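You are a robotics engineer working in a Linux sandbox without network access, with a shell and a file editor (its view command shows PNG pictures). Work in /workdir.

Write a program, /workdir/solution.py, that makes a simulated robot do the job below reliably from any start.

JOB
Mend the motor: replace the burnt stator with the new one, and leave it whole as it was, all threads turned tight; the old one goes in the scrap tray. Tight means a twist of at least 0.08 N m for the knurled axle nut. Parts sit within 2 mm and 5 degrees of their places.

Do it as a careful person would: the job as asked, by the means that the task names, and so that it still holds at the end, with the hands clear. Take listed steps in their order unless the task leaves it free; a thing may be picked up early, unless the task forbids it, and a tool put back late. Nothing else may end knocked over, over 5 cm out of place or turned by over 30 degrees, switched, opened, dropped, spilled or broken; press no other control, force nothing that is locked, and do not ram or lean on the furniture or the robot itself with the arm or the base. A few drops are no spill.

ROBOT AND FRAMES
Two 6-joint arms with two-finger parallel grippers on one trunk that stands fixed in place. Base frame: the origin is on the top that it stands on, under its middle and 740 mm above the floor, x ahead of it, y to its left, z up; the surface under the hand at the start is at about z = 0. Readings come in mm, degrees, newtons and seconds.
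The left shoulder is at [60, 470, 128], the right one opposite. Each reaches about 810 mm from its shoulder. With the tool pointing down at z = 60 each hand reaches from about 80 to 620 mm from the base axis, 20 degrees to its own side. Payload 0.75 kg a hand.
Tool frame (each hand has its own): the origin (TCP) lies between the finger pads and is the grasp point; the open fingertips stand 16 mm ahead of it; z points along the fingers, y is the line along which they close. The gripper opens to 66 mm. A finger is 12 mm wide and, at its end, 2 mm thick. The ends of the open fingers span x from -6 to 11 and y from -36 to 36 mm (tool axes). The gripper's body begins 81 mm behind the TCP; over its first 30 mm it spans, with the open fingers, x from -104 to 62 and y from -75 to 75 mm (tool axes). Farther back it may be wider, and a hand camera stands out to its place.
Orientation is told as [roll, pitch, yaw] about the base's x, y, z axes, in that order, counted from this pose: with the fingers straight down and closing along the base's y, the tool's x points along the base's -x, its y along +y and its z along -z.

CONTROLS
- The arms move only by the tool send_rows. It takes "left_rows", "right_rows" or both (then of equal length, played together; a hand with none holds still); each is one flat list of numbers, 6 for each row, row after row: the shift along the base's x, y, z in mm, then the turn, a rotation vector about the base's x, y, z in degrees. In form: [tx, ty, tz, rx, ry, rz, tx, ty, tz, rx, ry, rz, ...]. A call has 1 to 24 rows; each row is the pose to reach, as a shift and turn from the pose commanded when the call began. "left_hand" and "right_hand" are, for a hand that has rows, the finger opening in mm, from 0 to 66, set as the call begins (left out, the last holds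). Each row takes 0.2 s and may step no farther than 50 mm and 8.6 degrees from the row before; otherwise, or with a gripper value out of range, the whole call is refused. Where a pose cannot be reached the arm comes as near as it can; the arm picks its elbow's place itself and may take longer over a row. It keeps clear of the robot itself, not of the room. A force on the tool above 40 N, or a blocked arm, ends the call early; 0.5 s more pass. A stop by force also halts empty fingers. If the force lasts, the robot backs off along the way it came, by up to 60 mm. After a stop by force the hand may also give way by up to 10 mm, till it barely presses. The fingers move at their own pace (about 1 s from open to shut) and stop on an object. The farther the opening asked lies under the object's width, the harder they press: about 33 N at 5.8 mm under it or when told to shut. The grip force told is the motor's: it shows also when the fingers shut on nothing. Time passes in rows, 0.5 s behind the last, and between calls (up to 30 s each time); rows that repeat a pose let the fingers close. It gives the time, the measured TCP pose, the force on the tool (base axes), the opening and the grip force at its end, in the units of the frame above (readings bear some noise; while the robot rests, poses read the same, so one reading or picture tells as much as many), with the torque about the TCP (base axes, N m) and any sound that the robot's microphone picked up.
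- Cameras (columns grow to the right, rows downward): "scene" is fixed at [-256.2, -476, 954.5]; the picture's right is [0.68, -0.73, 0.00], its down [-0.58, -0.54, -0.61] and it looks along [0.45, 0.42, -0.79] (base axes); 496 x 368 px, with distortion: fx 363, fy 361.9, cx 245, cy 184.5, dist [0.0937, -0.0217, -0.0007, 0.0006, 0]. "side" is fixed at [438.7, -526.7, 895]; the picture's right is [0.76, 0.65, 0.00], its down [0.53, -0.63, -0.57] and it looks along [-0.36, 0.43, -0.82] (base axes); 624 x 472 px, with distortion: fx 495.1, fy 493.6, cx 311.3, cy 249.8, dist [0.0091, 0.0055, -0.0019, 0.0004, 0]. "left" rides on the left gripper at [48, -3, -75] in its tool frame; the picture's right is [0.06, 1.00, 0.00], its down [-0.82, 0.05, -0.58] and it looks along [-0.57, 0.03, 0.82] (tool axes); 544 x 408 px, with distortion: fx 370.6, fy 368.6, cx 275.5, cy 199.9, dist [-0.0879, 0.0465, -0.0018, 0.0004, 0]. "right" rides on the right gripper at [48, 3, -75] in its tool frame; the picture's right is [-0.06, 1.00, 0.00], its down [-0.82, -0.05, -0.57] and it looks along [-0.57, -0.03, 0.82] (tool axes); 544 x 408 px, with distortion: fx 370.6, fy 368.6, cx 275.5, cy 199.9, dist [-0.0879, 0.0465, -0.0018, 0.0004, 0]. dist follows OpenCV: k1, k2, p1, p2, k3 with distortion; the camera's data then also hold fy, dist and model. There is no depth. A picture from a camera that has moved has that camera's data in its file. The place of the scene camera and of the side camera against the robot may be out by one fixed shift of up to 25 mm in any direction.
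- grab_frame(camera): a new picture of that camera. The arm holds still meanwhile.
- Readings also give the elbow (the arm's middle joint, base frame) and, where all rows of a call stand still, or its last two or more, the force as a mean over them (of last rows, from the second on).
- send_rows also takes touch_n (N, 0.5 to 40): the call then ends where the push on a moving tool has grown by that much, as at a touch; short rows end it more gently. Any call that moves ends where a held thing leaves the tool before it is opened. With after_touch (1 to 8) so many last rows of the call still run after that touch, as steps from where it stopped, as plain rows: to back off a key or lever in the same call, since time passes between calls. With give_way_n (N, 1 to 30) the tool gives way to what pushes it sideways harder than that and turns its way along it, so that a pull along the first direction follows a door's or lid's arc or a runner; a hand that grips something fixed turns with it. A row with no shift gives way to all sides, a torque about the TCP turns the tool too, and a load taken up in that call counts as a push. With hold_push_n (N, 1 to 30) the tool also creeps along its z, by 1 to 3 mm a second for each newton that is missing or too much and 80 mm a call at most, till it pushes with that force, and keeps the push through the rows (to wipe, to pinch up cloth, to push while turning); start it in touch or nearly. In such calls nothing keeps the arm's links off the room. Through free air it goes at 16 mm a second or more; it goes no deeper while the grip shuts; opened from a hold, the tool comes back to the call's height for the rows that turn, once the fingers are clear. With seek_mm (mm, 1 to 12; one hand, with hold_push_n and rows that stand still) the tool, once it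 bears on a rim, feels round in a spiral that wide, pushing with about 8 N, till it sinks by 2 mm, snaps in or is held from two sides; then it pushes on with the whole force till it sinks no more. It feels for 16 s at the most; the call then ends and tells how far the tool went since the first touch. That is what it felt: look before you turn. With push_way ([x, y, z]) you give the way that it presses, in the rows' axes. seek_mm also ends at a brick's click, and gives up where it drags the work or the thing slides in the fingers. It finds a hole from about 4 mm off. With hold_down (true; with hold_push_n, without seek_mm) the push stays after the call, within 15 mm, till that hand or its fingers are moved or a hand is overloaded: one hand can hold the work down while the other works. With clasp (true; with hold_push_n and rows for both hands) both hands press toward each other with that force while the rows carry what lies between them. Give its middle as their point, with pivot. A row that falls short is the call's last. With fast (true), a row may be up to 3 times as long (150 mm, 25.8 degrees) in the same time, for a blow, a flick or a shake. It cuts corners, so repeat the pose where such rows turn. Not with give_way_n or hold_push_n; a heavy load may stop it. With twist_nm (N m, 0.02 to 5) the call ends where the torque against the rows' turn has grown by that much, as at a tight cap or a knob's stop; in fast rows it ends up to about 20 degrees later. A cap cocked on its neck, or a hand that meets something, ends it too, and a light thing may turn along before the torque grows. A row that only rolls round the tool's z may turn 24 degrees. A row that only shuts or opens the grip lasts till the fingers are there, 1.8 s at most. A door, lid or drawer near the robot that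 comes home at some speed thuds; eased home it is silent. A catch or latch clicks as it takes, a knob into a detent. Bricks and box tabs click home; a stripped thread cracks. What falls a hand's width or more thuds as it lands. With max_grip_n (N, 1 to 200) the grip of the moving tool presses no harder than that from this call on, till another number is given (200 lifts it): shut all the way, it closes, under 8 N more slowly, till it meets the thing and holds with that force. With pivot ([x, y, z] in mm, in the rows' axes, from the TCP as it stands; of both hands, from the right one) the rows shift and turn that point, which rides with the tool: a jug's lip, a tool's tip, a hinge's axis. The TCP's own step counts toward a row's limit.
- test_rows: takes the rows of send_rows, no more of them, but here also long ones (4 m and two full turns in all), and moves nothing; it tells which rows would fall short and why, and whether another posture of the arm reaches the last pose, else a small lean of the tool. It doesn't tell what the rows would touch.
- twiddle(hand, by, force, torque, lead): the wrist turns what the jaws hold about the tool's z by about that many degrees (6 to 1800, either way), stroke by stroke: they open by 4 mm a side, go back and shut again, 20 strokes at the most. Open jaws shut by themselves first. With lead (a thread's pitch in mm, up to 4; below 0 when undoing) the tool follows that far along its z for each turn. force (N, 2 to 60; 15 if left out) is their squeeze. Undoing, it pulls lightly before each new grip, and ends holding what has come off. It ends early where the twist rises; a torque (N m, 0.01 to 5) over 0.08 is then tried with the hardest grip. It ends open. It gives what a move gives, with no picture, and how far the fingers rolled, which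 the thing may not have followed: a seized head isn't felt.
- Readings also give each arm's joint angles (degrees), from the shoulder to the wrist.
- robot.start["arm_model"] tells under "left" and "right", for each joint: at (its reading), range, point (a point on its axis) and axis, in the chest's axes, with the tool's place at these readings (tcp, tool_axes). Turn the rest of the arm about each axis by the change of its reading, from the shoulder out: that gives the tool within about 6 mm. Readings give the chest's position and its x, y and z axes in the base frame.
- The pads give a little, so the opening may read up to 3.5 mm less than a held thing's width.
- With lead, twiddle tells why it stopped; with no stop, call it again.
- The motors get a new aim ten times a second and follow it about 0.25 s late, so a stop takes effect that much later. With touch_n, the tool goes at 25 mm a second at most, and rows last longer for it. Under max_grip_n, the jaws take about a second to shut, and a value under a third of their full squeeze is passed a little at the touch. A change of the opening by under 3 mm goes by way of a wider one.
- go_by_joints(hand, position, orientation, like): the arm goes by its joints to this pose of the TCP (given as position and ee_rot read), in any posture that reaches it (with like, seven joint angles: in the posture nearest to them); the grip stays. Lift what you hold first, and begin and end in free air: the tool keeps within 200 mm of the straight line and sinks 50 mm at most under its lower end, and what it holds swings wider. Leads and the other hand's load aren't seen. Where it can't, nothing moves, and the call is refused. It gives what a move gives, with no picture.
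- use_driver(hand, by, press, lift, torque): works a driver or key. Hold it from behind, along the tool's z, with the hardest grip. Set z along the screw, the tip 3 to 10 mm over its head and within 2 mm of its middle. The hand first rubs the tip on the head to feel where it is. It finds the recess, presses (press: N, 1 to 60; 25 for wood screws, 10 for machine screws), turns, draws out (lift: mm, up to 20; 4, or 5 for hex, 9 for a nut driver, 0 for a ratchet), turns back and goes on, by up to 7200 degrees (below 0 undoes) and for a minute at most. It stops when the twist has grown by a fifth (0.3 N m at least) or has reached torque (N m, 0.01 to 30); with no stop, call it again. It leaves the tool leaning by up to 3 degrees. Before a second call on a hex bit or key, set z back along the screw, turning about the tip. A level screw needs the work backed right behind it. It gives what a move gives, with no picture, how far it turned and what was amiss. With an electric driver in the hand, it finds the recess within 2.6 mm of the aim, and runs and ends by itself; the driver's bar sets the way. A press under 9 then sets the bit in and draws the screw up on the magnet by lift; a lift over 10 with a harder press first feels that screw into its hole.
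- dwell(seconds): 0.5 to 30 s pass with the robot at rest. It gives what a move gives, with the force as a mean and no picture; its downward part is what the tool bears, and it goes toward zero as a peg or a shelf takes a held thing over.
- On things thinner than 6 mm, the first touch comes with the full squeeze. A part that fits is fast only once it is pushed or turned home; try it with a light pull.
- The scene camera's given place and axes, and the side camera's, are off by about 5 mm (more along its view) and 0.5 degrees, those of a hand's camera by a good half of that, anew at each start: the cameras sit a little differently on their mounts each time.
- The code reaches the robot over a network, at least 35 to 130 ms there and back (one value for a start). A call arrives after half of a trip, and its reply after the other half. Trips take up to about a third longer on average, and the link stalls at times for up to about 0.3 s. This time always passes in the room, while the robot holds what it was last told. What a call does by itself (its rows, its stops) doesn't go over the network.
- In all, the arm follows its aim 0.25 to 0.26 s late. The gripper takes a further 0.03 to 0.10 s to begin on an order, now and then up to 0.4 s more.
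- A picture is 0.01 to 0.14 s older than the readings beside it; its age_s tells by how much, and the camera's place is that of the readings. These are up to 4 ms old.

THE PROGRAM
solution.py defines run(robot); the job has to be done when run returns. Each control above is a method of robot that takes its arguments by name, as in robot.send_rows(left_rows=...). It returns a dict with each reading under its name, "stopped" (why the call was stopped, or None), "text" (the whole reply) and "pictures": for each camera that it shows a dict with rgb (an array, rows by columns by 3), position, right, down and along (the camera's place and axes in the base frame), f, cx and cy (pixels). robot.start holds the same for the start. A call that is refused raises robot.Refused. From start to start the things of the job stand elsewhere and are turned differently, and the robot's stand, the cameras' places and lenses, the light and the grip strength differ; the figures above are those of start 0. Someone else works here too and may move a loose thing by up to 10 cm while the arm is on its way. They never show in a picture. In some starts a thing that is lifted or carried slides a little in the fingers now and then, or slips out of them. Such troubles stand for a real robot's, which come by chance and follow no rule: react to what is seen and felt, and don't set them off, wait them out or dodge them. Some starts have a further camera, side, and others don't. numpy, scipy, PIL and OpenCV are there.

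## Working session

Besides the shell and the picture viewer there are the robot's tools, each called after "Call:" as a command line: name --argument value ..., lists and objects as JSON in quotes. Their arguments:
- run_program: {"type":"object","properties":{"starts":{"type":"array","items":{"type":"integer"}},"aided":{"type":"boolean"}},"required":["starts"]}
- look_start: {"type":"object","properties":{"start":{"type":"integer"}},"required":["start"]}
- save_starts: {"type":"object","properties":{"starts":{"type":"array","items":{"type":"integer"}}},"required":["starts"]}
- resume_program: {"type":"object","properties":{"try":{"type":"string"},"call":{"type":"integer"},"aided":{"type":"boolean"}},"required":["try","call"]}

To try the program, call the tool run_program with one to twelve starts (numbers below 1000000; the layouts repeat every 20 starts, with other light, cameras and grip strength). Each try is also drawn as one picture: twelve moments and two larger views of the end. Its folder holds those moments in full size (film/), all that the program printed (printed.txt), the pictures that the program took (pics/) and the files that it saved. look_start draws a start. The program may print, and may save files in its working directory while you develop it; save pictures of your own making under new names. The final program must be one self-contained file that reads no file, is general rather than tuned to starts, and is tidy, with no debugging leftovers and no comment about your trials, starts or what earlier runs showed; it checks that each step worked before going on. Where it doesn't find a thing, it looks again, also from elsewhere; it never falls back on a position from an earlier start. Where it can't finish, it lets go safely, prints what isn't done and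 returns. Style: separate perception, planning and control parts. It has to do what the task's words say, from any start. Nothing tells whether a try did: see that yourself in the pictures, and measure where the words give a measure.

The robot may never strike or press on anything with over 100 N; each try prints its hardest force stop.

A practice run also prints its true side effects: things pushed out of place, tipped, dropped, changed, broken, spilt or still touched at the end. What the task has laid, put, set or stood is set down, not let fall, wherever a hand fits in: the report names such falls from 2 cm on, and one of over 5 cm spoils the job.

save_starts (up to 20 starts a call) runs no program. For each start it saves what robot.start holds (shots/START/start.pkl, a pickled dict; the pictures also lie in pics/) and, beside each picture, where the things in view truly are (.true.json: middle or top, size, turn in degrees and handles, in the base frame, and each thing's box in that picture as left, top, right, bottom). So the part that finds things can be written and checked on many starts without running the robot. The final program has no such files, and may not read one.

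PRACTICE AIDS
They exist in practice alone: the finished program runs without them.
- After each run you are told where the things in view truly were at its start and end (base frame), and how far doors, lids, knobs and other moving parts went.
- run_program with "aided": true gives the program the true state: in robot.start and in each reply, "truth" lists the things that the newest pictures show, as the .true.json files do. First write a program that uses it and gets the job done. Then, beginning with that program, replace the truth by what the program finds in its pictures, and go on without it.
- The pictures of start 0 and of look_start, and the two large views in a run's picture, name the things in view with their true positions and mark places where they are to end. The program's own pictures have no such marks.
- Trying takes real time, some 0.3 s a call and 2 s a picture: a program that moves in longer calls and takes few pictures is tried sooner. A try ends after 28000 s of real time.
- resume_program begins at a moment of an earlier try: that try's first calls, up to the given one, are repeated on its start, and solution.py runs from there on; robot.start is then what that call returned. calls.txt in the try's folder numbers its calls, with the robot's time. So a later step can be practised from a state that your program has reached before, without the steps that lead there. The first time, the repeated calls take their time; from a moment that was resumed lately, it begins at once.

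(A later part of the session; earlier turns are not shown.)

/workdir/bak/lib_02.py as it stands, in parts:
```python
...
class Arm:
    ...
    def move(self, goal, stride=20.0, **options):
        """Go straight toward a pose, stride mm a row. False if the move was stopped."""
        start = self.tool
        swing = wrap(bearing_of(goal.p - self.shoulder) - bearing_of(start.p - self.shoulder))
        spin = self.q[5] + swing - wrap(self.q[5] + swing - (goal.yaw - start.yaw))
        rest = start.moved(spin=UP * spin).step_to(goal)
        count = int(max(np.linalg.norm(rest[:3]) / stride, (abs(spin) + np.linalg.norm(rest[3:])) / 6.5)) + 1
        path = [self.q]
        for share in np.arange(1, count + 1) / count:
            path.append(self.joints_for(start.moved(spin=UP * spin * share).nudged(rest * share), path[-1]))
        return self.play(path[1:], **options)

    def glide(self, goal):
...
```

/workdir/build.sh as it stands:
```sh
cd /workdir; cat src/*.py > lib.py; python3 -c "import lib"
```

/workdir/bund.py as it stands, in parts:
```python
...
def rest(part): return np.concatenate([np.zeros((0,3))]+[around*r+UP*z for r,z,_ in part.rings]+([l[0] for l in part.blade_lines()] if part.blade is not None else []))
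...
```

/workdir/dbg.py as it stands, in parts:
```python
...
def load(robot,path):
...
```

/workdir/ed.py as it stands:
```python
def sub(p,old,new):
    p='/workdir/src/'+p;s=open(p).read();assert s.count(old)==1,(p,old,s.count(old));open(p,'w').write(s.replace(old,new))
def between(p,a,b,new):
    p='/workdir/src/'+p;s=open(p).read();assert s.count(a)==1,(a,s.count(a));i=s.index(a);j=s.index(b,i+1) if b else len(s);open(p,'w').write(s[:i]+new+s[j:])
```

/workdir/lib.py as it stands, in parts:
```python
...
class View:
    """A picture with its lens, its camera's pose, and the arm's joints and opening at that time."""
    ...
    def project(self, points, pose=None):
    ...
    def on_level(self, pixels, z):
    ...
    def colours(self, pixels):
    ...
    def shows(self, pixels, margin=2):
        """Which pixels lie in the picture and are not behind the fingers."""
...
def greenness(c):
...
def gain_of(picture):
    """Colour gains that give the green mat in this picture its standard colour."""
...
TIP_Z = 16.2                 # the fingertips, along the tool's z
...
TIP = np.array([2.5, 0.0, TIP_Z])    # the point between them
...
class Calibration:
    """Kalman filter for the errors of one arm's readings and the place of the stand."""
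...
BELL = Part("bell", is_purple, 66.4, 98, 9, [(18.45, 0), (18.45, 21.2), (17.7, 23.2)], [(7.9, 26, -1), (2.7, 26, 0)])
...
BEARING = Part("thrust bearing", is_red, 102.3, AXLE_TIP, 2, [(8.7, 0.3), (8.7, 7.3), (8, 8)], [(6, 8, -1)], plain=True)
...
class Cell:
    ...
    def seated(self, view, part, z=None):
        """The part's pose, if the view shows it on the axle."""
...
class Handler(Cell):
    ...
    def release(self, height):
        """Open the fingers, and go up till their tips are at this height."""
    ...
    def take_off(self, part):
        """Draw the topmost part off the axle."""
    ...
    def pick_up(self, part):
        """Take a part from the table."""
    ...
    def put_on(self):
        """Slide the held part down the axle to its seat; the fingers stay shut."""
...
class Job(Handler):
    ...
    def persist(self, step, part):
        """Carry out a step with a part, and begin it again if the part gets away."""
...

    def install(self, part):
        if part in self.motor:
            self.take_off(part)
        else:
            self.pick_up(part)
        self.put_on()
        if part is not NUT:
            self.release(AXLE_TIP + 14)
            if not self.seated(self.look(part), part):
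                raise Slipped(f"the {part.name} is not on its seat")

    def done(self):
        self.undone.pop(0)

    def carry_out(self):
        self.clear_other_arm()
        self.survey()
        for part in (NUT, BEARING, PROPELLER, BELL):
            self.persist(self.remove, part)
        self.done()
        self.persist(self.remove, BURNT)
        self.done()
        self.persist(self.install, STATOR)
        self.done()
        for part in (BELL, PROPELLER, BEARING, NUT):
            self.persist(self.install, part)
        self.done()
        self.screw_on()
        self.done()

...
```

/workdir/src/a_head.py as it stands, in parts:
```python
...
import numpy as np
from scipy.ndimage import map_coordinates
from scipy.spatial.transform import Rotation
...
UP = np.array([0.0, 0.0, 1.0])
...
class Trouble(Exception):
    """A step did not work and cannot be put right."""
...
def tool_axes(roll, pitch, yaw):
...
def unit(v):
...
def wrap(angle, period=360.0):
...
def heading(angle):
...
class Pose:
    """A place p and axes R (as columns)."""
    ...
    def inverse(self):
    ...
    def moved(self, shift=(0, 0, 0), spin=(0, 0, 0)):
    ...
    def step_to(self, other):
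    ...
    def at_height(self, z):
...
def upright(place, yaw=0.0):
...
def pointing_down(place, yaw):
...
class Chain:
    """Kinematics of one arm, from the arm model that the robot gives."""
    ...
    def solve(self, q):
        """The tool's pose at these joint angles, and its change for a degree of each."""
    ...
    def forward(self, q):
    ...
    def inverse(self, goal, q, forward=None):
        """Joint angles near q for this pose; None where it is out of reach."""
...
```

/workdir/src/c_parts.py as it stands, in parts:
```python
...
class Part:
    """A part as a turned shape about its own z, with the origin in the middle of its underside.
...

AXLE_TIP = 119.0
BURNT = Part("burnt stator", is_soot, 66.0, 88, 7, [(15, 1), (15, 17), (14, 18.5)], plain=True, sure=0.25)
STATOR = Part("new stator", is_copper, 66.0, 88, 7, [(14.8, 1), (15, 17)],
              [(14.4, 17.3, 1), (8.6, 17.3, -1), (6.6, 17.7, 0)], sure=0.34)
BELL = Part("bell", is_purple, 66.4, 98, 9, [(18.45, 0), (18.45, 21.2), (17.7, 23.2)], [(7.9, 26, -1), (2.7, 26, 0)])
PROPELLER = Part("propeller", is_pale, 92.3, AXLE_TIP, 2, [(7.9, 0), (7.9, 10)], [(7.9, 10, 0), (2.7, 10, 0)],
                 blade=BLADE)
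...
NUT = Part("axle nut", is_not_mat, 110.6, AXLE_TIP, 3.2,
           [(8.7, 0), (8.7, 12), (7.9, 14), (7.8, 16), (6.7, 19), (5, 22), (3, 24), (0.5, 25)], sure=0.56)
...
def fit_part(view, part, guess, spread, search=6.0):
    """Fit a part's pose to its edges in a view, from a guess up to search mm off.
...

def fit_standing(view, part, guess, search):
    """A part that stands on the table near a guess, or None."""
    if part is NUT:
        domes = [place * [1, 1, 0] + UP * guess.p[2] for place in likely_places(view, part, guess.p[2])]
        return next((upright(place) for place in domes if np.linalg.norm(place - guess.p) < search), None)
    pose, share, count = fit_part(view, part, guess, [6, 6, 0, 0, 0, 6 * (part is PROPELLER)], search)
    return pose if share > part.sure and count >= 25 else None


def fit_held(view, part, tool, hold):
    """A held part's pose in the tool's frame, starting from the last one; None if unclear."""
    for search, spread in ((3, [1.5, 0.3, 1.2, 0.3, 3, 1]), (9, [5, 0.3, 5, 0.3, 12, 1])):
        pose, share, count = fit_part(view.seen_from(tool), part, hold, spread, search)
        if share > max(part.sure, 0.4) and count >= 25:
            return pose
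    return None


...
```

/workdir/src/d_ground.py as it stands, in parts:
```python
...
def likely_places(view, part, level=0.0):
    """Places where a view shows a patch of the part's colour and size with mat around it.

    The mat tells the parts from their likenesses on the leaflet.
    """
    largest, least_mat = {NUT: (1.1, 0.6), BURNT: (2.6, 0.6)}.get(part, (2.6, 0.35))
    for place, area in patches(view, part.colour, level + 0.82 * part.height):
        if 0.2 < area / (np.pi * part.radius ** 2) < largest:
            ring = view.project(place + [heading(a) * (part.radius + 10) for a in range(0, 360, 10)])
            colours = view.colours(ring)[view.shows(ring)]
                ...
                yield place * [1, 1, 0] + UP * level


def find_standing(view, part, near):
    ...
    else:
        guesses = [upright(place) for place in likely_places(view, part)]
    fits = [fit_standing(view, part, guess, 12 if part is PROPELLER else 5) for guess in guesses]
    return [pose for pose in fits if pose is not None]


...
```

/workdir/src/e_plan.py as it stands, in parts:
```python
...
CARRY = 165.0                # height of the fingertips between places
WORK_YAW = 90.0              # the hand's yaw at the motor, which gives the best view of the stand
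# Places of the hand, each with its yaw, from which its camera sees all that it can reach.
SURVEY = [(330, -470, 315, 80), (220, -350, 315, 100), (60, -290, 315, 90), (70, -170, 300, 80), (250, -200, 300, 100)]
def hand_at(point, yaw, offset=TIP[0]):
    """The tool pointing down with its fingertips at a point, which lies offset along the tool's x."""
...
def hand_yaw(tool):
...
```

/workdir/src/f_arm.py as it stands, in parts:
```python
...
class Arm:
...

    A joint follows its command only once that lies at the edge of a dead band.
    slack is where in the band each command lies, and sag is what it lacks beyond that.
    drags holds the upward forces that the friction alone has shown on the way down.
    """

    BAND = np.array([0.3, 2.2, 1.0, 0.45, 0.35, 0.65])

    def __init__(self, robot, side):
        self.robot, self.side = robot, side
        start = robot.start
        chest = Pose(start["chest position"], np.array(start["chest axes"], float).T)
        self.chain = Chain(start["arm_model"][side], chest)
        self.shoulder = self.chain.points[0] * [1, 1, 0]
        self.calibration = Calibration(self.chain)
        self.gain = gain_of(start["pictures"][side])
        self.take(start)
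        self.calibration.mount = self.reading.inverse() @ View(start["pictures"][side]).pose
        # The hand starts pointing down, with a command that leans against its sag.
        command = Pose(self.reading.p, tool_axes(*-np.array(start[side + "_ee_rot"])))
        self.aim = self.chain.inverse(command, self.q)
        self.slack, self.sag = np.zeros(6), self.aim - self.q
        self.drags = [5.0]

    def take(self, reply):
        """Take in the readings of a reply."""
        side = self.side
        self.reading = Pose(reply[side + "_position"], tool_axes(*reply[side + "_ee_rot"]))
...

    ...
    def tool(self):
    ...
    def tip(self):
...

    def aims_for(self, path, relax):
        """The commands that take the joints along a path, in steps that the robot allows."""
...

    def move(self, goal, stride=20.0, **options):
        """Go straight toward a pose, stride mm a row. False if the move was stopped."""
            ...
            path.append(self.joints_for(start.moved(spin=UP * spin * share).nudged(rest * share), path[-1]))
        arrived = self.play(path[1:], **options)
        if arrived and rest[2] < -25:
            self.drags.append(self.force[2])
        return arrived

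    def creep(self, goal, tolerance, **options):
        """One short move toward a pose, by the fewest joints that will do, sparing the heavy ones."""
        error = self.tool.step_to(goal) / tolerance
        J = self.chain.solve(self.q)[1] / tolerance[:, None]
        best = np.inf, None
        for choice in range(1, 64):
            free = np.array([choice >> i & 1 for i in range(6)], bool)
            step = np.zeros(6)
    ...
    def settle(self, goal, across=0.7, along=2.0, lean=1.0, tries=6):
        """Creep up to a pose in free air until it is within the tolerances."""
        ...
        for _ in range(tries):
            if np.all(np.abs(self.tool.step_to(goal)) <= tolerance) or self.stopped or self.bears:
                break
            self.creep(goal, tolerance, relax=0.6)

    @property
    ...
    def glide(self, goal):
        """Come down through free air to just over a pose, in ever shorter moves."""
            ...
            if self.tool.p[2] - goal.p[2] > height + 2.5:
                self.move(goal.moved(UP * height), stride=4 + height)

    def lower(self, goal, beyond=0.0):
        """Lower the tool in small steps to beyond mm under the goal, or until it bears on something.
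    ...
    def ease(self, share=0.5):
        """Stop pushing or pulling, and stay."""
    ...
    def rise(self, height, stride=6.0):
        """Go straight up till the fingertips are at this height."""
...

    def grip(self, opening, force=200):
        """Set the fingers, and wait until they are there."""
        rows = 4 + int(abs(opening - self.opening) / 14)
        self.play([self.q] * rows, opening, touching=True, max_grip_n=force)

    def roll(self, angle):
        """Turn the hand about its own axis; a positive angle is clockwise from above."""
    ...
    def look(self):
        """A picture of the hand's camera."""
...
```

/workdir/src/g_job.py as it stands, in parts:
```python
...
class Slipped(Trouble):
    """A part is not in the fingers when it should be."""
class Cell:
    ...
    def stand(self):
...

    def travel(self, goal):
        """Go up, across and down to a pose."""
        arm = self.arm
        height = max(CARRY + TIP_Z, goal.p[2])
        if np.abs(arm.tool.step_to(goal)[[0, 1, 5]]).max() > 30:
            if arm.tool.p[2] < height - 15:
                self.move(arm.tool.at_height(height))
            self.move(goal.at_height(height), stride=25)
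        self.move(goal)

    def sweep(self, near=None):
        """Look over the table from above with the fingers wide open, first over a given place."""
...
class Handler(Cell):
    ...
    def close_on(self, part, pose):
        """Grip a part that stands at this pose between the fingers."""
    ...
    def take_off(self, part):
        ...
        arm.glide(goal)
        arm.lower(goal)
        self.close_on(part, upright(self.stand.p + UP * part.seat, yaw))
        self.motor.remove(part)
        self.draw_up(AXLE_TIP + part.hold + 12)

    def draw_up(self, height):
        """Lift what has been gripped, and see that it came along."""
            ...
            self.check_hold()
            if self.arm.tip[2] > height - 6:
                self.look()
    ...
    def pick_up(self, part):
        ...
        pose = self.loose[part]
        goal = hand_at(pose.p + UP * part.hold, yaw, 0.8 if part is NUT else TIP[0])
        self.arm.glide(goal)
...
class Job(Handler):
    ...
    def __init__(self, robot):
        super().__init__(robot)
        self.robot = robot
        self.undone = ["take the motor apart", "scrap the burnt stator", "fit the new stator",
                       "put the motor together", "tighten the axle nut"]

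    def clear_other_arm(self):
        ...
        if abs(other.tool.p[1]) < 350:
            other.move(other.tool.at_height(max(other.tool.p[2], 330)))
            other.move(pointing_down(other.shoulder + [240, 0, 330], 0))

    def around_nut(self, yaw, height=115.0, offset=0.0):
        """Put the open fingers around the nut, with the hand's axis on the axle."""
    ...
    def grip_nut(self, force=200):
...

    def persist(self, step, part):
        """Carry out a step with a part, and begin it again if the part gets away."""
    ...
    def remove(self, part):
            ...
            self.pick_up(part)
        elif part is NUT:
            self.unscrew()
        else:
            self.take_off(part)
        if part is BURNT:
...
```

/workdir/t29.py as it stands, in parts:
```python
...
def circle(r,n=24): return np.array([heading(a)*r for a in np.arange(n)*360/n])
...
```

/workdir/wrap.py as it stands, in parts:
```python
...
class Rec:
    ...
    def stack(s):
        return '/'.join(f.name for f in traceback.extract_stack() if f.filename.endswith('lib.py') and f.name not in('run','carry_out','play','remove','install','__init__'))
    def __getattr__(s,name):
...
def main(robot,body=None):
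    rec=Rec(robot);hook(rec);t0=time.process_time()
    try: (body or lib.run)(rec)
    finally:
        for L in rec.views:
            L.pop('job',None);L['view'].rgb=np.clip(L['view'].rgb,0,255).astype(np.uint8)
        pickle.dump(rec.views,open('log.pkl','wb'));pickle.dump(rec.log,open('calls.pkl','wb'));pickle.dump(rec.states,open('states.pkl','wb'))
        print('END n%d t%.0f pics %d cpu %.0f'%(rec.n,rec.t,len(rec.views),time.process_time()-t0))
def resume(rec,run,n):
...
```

View /workdir/v/a.png

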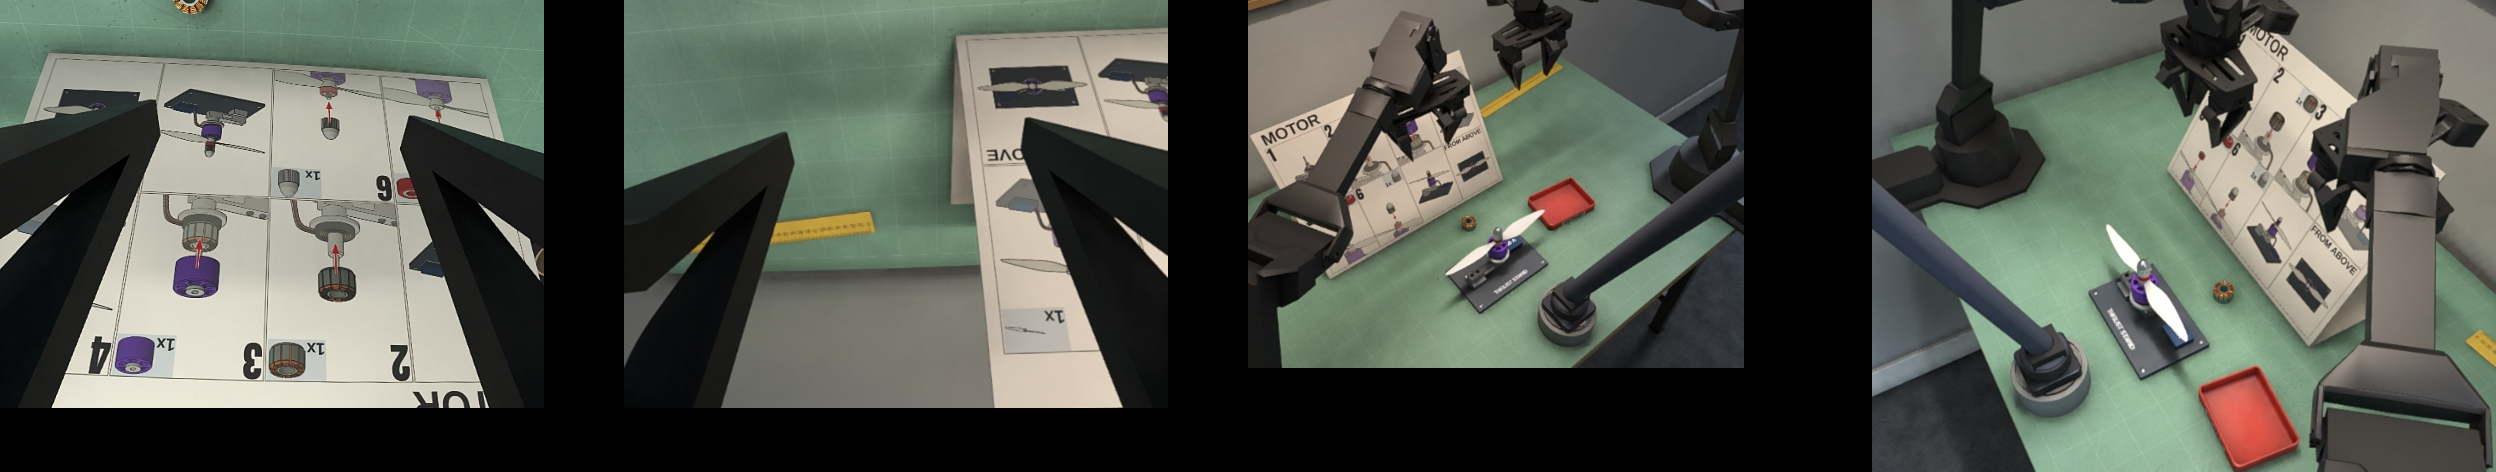

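```bash
cd /workdir; cat > e1.py <<'E'
from ed import *
between('f_arm.py','    A joint follows its command','    def take(self','''    A joint follows its command only once that lies at the edge of a dead band.
    aim is the command as joint angles, and slack is where in the band each one lies.
    drags holds the upward forces that the friction alone has shown on the way down.
    """

    BAND = np.array([0.3, 2.05, 1.0, 0.15, 0.45, 0.25])
    BIAS = np.array([-0.2, 0.7, -0.45, 0.1, -0.6, 0.0])
    WEIGHT = np.array([0.0, -1.1, 0.5, 0.0, 0.0, 0.0]) / 300

    def __init__(self, robot, side):
        self.robot, self.side = robot, side
        start = robot.start
        chest = Pose(start["chest position"], np.array(start["chest axes"], float).T)
        self.chain = Chain(start["arm_model"][side], chest)
        self.shoulder = self.chain.points[0] * [1, 1, 0]
        self.calibration = Calibration(self.chain)
        self.gain = gain_of(start["pictures"][side])
        self.take(start)
        self.calibration.mount = self.reading.inverse() @ View(start["pictures"][side]).pose
        # The hand starts pointing down, with a command that leans against its sag.
        command = Pose(self.reading.p, tool_axes(*-np.array(start[side + "_ee_rot"])))
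        self.aim = self.chain.inverse(command, self.q)
        self.slack, self.moves_since_stop = np.zeros(6), 0
        self.drags = [5.0]

''')
between('f_arm.py','    def aims_for','    def move(self','''    def within_reach(self, goal):
        """The pose, drawn in toward the shoulder if the arm does not reach that far at its height."""
        away = (goal.p - self.shoulder) * [1, 1, 0]
        limit = 590 - 0.26 * goal.p[2] - 0.0006 * goal.p[2] ** 2
        return goal.moved(-unit(away) * max(np.linalg.norm(away) - limit, 0))

    def sag(self, q):
        """How far the middle of each dead band lies from the joint's angle."""
        return self.BIAS - self.WEIGHT * np.degrees(self.chain.solve(q)[1][2])

    def aims_for(self, path, relax):
        """The commands that take the joints along a path, in steps that the robot allows."""
        slack, last, aims = self.slack, self.q, [self.aim]
        for q in path:
            moving = np.abs(q - last) > 0.02
            slack = np.where(moving, np.sign(q - last) * self.BAND / 2, slack * (1 - relax))
            last = np.where(moving, q, last)
            before, aim = aims[-1], q + slack + self.sag(q)
            step = self.chain.forward(before).step_to(self.chain.forward(aim))
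            only_rolls = np.abs(aim - before)[:5].max() < 0.01
            count = int(max(np.linalg.norm(step[:3]) / 46, np.linalg.norm(step[3:]) / (23 if only_rolls else 8))) + 1
            aims += [before + (aim - before) * (k + 1) / count for k in range(count)]
        return aims[1:]

    def play(self, path, opening=None, relax=0.0, touching=False, **options):
        """Take the joints through the angles in path. False if the move was stopped.

        A stop leaves the command in doubt. Shortfalls in free air tell where it truly is.
        """
        aims = self.aims_for(path, relax)
        if opening is not None:
            options[self.side + "_hand"] = float(opening)
        for k in range(0, len(aims), 24):
            command = self.chain.forward(self.aim)
            rows = [command.step_to(self.chain.forward(aim)) for aim in aims[k:k + 24]]
            options[self.side + "_rows"] = [float(x) for x in np.ravel(rows)]
            self.take(self.robot.send_rows(**options))
            self.aim = aims[k:k + 24][-1]
            if self.stopped:
                self.aim, self.moves_since_stop = self.q + 0.8 * self.sag(self.q), 0
                break
        if not (touching or self.stopped):
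            self.moves_since_stop += 1
            self.aim = self.aim - np.clip(path[-1] - self.q, -1, 1) * max(0.12, 1 / (self.moves_since_stop + 1.5))
        self.slack = np.clip(self.aim - self.q - self.sag(self.q), -self.BAND / 2, self.BAND / 2)
        return not self.stopped

''')
sub('f_arm.py','''        arrived = self.play(path[1:], **options)
        if arrived and rest[2] < -25:
            self.drags.append(self.force[2])
        return arrived
''','''        return self.play(path[1:], **options)
''')
sub('f_arm.py','''            if np.all(np.abs(self.tool.step_to(goal)) <= tolerance) or self.stopped or self.bears:
                break
            self.creep(goal, tolerance, relax=0.6)
''','''            error = self.tool.step_to(goal)
            if np.all(np.abs(error) <= tolerance) or (self.bears and error[2] < 0):
                break
            self.creep(goal, tolerance, relax=0.6)
''')
sub('f_arm.py','''                self.move(goal.moved(UP * height), stride=4 + height)
''','''                self.move(goal.moved(UP * height), stride=4 + height)
                self.drags.append(np.clip(self.force[2], 4, 15))
''')
sub('f_arm.py','''self.play([self.q] * rows, opening, touching=True, max_grip_n=force)''','''self.play([self.q] * rows, opening, relax=0.3, touching=True)''')
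sub('f_arm.py','def grip(self, opening, force=200):','def grip(self, opening):')

# the nut on the table
sub('c_parts.py','PROPELLER = Part("propeller", is_pale, 92.3, AXLE_TIP, 2,','PROPELLER = Part("propeller", is_pale, 92.3, AXLE_TIP, 4,')
between('c_parts.py','def fit_standing','def fit_held','''def circle(radius, count=24):
    return np.array([heading(a) * radius for a in np.arange(count) * 360 / count])


def find_domes(view, z):
    """The places on the level z where a view shows the nut's dome with mat all around it.

    The nut mirrors the mat, and only the top of its dome is plainly greyer.
    """
    scale = view.scale(view.on_level([[view.width / 2, view.height / 3]], z)[0])
    green = cv2.GaussianBlur(greenness(view.rgb), (0, 0), 2.2 * scale)
    rows, columns = np.nonzero((green == minimum_filter(green, int(12 * scale) + 1)) & (green < 0.11) & ~view.blocked)
    disc = np.concatenate([circle(r, 6 * r) for r in range(1, 8)])
    for place in view.on_level(np.c_[columns, rows], z) if len(rows) else []:
        pixels = view.project(place + np.r_[circle(13), circle(19)])
        ring = view.colours(pixels)[view.shows(pixels)]
        mat = np.median(greenness(ring)) if len(ring) >= 24 else 0
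        if mat < 0.1 or np.mean(greenness(ring) > 0.55 * mat) < 0.97:
            continue
        for _ in range(3):
            weights = np.clip(0.85 - greenness(view.colours(view.project(place + disc))) / mat, 0.001, 0.6)
            place = place + weights @ disc / weights.sum()
        top = view.colours(view.project(place + disc[:36])).mean(0)
        if -0.15 < greenness(top) / mat < 0.4 and top.min() > 0.78 * top.max() and top.mean() > 0.9 * np.median(ring):
            yield place


def fit_standing(view, part, guess, search):
    """A part that stands on the table near a guess, or None."""
    if part is NUT:
        for dome in find_domes(view, guess.p[2] + DOME):
            if np.linalg.norm(dome - UP * DOME - guess.p) < search:
                pose, share, _ = fit_part(view, part, upright(dome - UP * DOME), [2, 2, 0, 0, 0, 0], 1.5)
                return pose if share > part.sure else upright(dome - UP * DOME)
        return None
    pose, share, count = fit_part(view, part, guess, [6, 6, 0, 0, 0, 6 * (part is PROPELLER)], search)
    return pose if share > part.sure and count >= 25 else None


''')
sub('c_parts.py','AXLE_TIP = 119.0\n','AXLE_TIP = 119.0\nDOME = 21.5                  # the height of the grey top of the nut\n')
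sub('a_head.py','import map_coordinates','import map_coordinates, minimum_filter')
sub('d_ground.py','''    largest, least_mat = {NUT: (1.1, 0.6), BURNT: (2.6, 0.6)}.get(part, (2.6, 0.35))
''','''    least_mat = 0.6 if part is BURNT else 0.35
''')
sub('d_ground.py','< largest:','< 2.6:')
sub('d_ground.py','place + [heading(a) * (part.radius + 10) for a in range(0, 360, 10)])','place + circle(part.radius + 10, 36))')
sub('d_ground.py','''    else:
        guesses = [upright(place) for''','''    elif part is NUT:
        guesses = [upright(dome - UP * DOME) for dome in find_domes(view, DOME)]
    else:
        guesses = [upright(place) for''')

between('g_job.py','    def travel(self','    def sweep','''    def travel(self, goal):
        """Go up, across and down to a pose, or as near to it as the arm reaches."""
        arm = self.arm
        if np.abs(arm.tool.step_to(goal)[[0, 1, 5]]).max() > 30:
            if arm.tip[2] < CARRY - 15:
                self.move(arm.within_reach(arm.tool.at_height(CARRY + TIP_Z)))
            self.move(arm.within_reach(goal.at_height(max(CARRY + TIP_Z, goal.p[2]))), stride=25)
        self.move(arm.within_reach(goal))

''')
sub('g_job.py','''        arm.lower(goal)
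        self.close_on(part, upright(self.stand.p + UP * part.seat, yaw))
''','''        arm.lower(goal)
        if part is PROPELLER:    # lower down, the fingers would take the bell's hub as well
            arm.settle(goal, across=1.5, along=1.8, lean=1.5)
        self.close_on(part, upright(self.stand.p + UP * part.seat, yaw))
''')
sub('g_job.py','self.draw_up(AXLE_TIP + part.hold + 12)','self.draw_up(AXLE_TIP + part.hold + 15)')
sub('g_job.py','if self.arm.tip[2] > height - 6:','if self.arm.tip[2] > height - 9:')
sub('g_job.py','''            other.move(other.tool.at_height(max(other.tool.p[2], 330)))
            other.move(pointing_down(other.shoulder + [240, 0, 330], 0))
''','''            other.move(pointing_down(other.shoulder + [220, 0, 330], 0))
''')
between('g_job.py','    def around_nut','    def persist','''    def grip_nut(self, yaw, height):
        """Grip the nut on the axle, with the hand's axis near the axle and the fingertips at this height."""
        arm = self.arm
        for _ in range(4):
            arm.grip(NUT.opening - 3)
            if np.linalg.norm((arm.tool.p - self.stand.p)[:2]) > 6 or arm.tip[2] > height + 10:
                arm.rise(142)
                self.travel(hand_at(self.stand.p + UP * 142, WORK_YAW, NUT_OFFSET))
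                self.look(NUT)
                arm.glide(hand_at(self.stand.p + UP * (height - 3), WORK_YAW, NUT_OFFSET))
            goal = hand_at(self.stand.p + UP * height, yaw, NUT_OFFSET)
            arm.roll(wrap(hand_yaw(arm.tool) - 90) + 90 - yaw)
            arm.settle(goal, across=0.9, along=2.0, lean=1.0)
            arm.grip(0)
            if arm.opening < 8:
                raise Slipped("the axle nut is not on the axle")
            if self.holds_nut() and np.all(np.abs((goal.inverse() @ arm.tool).p) < [2.0, 3.0, 3.5]):
                return
        raise Trouble("the fingers get no good hold of the axle nut")

    def holds_nut(self):
        """Whether the fingers are on the nut's knurl."""
        return abs(self.arm.opening - 16.6) < 1.2

    def unscrew(self):
        """Turn the nut, half a turn at a time, until a light pull lifts it off."""
        arm = self.arm
        for _ in range(30):
            self.grip_nut(0, min(114.5 + 0.4 * self.strokes, 119.5))
            start = arm.tool
            arm.roll(-180)
            self.strokes += 1
            if self.strokes < THREAD_STROKES - 3 or not self.holds_nut():
                continue
            height = arm.tip[2]
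            arm.rise(height + 6)
            if arm.tip[2] > height + 2.5 and arm.force[2] > -12 and self.holds_nut():
                arm.rise(arm.tip[2] + 8, stride=4)
            if arm.tip[2] > height + 8 and self.holds_nut():
                self.held, self.hold = NUT, start.inverse() @ upright(self.stand.p + UP * (AXLE_TIP - 2.7))
                self.motor.remove(NUT)
                self.draw_up(145)
                return
            arm.ease(1.0)
        raise Trouble("the axle nut does not come off")

    def screw_on(self):
        """Turn the nut down, at the end in short steps, until the twist shows that it is tight."""
        arm = self.arm
        self.held = None
        idle, firm = [], 0
        arm.roll(90)
        for stroke in range(2 * THREAD_STROKES):
            self.grip_nut(180, 115.0 + max(3 - stroke, 0))
            start = arm.tool.p
            for step in [180] if stroke < THREAD_STROKES - 5 else [45] * 4:
                arm.roll(step)
                if stroke < THREAD_STROKES - 5:
                    idle.append(arm.twist)
                elif arm.twist > np.median(idle) + 0.07 or np.linalg.norm((arm.tool.p - start)[:2]) > 4:
                    twist = self.tighten() - np.mean(idle)
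                    print(f"twist on the axle nut: {twist:.2f} N m")
                    firm += twist > TIGHT / 2
                    if twist > 1.25 * TIGHT or (twist > TIGHT and firm > 1):
                        return
                    break
            if firm > 3:
                break
        raise Trouble("the axle nut does not get tight")

    def tighten(self):
        """Turn the nut in small steps, which ends with the pads slipping on it; returns the twist read then."""
        self.grip_nut(135, 114.5)
        twists = []
        for _ in range(12):
            self.arm.roll(5)
            twists.append(self.arm.twist)
        return np.mean(twists[4:])

''')
sub('g_job.py','''        self.robot = robot
        self.undone''','''        self.robot = robot
        self.strokes = 0    # half turns by which the nut has been undone
        self.undone''')
sub('g_job.py','0.8 if part is NUT else TIP[0]','NUT_OFFSET if part is NUT else TIP[0]')
sub('e_plan.py','# Places of the hand','''NUT_OFFSET = 1.2             # where the nut lies along the tool's x: near the wrist's axis, yet well on the pads
THREAD_STROKES = 12          # half turns that the axle's thread has
TIGHT = 0.08                 # N m
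# Places of the hand''')
E
python e1.py; sh build.sh
python - <<'E'
s=open('/workdir/wrap.py').read()
s=s.replace("try: (body or lib.run)(rec)\n","try:\n        (body or lib.run)(rec)\n        rec.job.arm.look()\n        for t in rec.truth or []:\n            if t['name'].startswith('knurl'): print('nut',[x for x in rec.views[0]['truth'] if x['name'].startswith('knurl')][:1] and {k:v for k,v in t.items() if k in('centre','yaw','turn','tilt')})\n")
open('/workdir/wrap.py','w').write(s)
E
python - <<'E'
import pickle
L=pickle.load(open('/workdir/runs/025_start48/log.pkl','rb'))
print([t for t in L[6]['truth'] if t['name'].startswith('knurl')])
E
```

```text
[{'name': 'knurled axle nut', 'centre': [158.0, 30.0, 124.0], 'size': [18.0, 18.0, 24.0], 'yaw': -90.0, 'tilt': 0, 'foot_top_z': [111.0, 136.0]}]
```

```bash
cd /workdir; cat > e2.py <<'E'
from ed import *
between('g_job.py','    def install(self','    def done(self','''    def install(self, part):
        if part in self.motor:
            self.take_off(part)
        else:
            self.pick_up(part)
        self.put_on()
        self.release(AXLE_TIP + 14)
        if not self.seated(self.look(part), part):
            raise Slipped(f"the {part.name} is not on its seat")

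    def fasten(self, part):
        if part not in self.motor:
            self.pick_up(part)
            self.put_on()
            self.held = None
            self.arm.roll(90)
        self.screw_on()

''')
sub('g_job.py','''        self.held = None
        idle, firm = [], 0
        arm.roll(90)
''','''        idle, firm = [], 0
''')
sub('g_job.py','''        for part in (BELL, PROPELLER, BEARING, NUT):
            self.persist(self.install, part)
        self.done()
        self.screw_on()
''','''        for part in (BELL, PROPELLER, BEARING):
            self.persist(self.install, part)
        self.done()
        self.persist(self.fasten, NUT)
''')
E
python e2.py; sh build.sh; sed -i "s/'run','carry_out','play','remove','install','__init__'/'run','carry_out','play','remove','install','__init__','persist','fasten'/" wrap.py; cp lib.py bak/lib_04.py; grep -v lower runs/025_start44/steps.txt | cut -c1-100 | head -20
```

```text
survey  n40 t51
unscrew  n160 t225 hold [-0.5  0.1 15.1] lean 2.6 err [-0.5  0.8 -0.7] tilt [3.4 3. ] w 16.3
park  n175 t243
take_off thrust bearing n188 t260 hold [ 2.1  0.  15.5] lean 0.7 err [-0.4 -0.4 -0.9] tilt [0.7 0. ]
park  n203 t276
take_off propeller n217 t293 hold [ 2.8  0.1 19.8] lean 0.6 err [-0.8  0.6 -1.9] tilt [0.4 0. ] w 14
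park  n233 t311
take_off bell n246 t330 hold [ 2.5  0.1 24.5] lean 0.5 err [-0.4  0.9 -1.2] tilt [1. 0.] w 36.3
park  n261 t346
take_off burnt stator n274 t364 hold [ 0.2 -0.1 20.7] lean 1.0 err [-0.5  0.1 -1.5] tilt [0.3 1. ] w
scrap  n289 t383
pick_up new stator n303 t399 hold [ 2.7  0.  19.9] lean 0.7 err [-1.4 -2.1 -0.8] tilt [1.4 0. ] w 29
put_on  n325 t420 hold [ 2.9  0.  19. ] lean 0.6 err [-0.4 -1.   0.6] tilt [0.9 1. ] w 29.3
pick_up bell n343 t442 hold [ 1.1 -0.  25.1] lean 0.2 err [-0.6 -0.5 -2.5] tilt [0.1 0. ] w 36.3
put_on  n371 t467 hold [ 1.3 -0.1 24.9] lean 0.3 err [-0.8 -0.3 -1.5] tilt [0.3 1. ] w 36.3
pick_up propeller n388 t488 hold [ 2.6  0.  19. ] lean 0.5 err [-2.6 -1.5 -1.1] tilt [0.4 0. ] w 14.
put_on  n431 t527 hold [ 2.5  0.1 19.6] lean 0.8 err [-0.4 -0.1 -2.6] tilt [1.2 1. ] w 14.7
pick_up thrust bearing n448 t547 hold [ 2.2 -0.  19.1] lean 0.9 err [ 0.  -1.7 -2.8] tilt [0.6 0. ] 
put_on  n464 t563 hold [ 2.2 -0.  19.1] lean 1.2 err [ 0.2 -0.4 -1.5] tilt [0.5 0. ] w 16.6
search axle nut n479 t583
```

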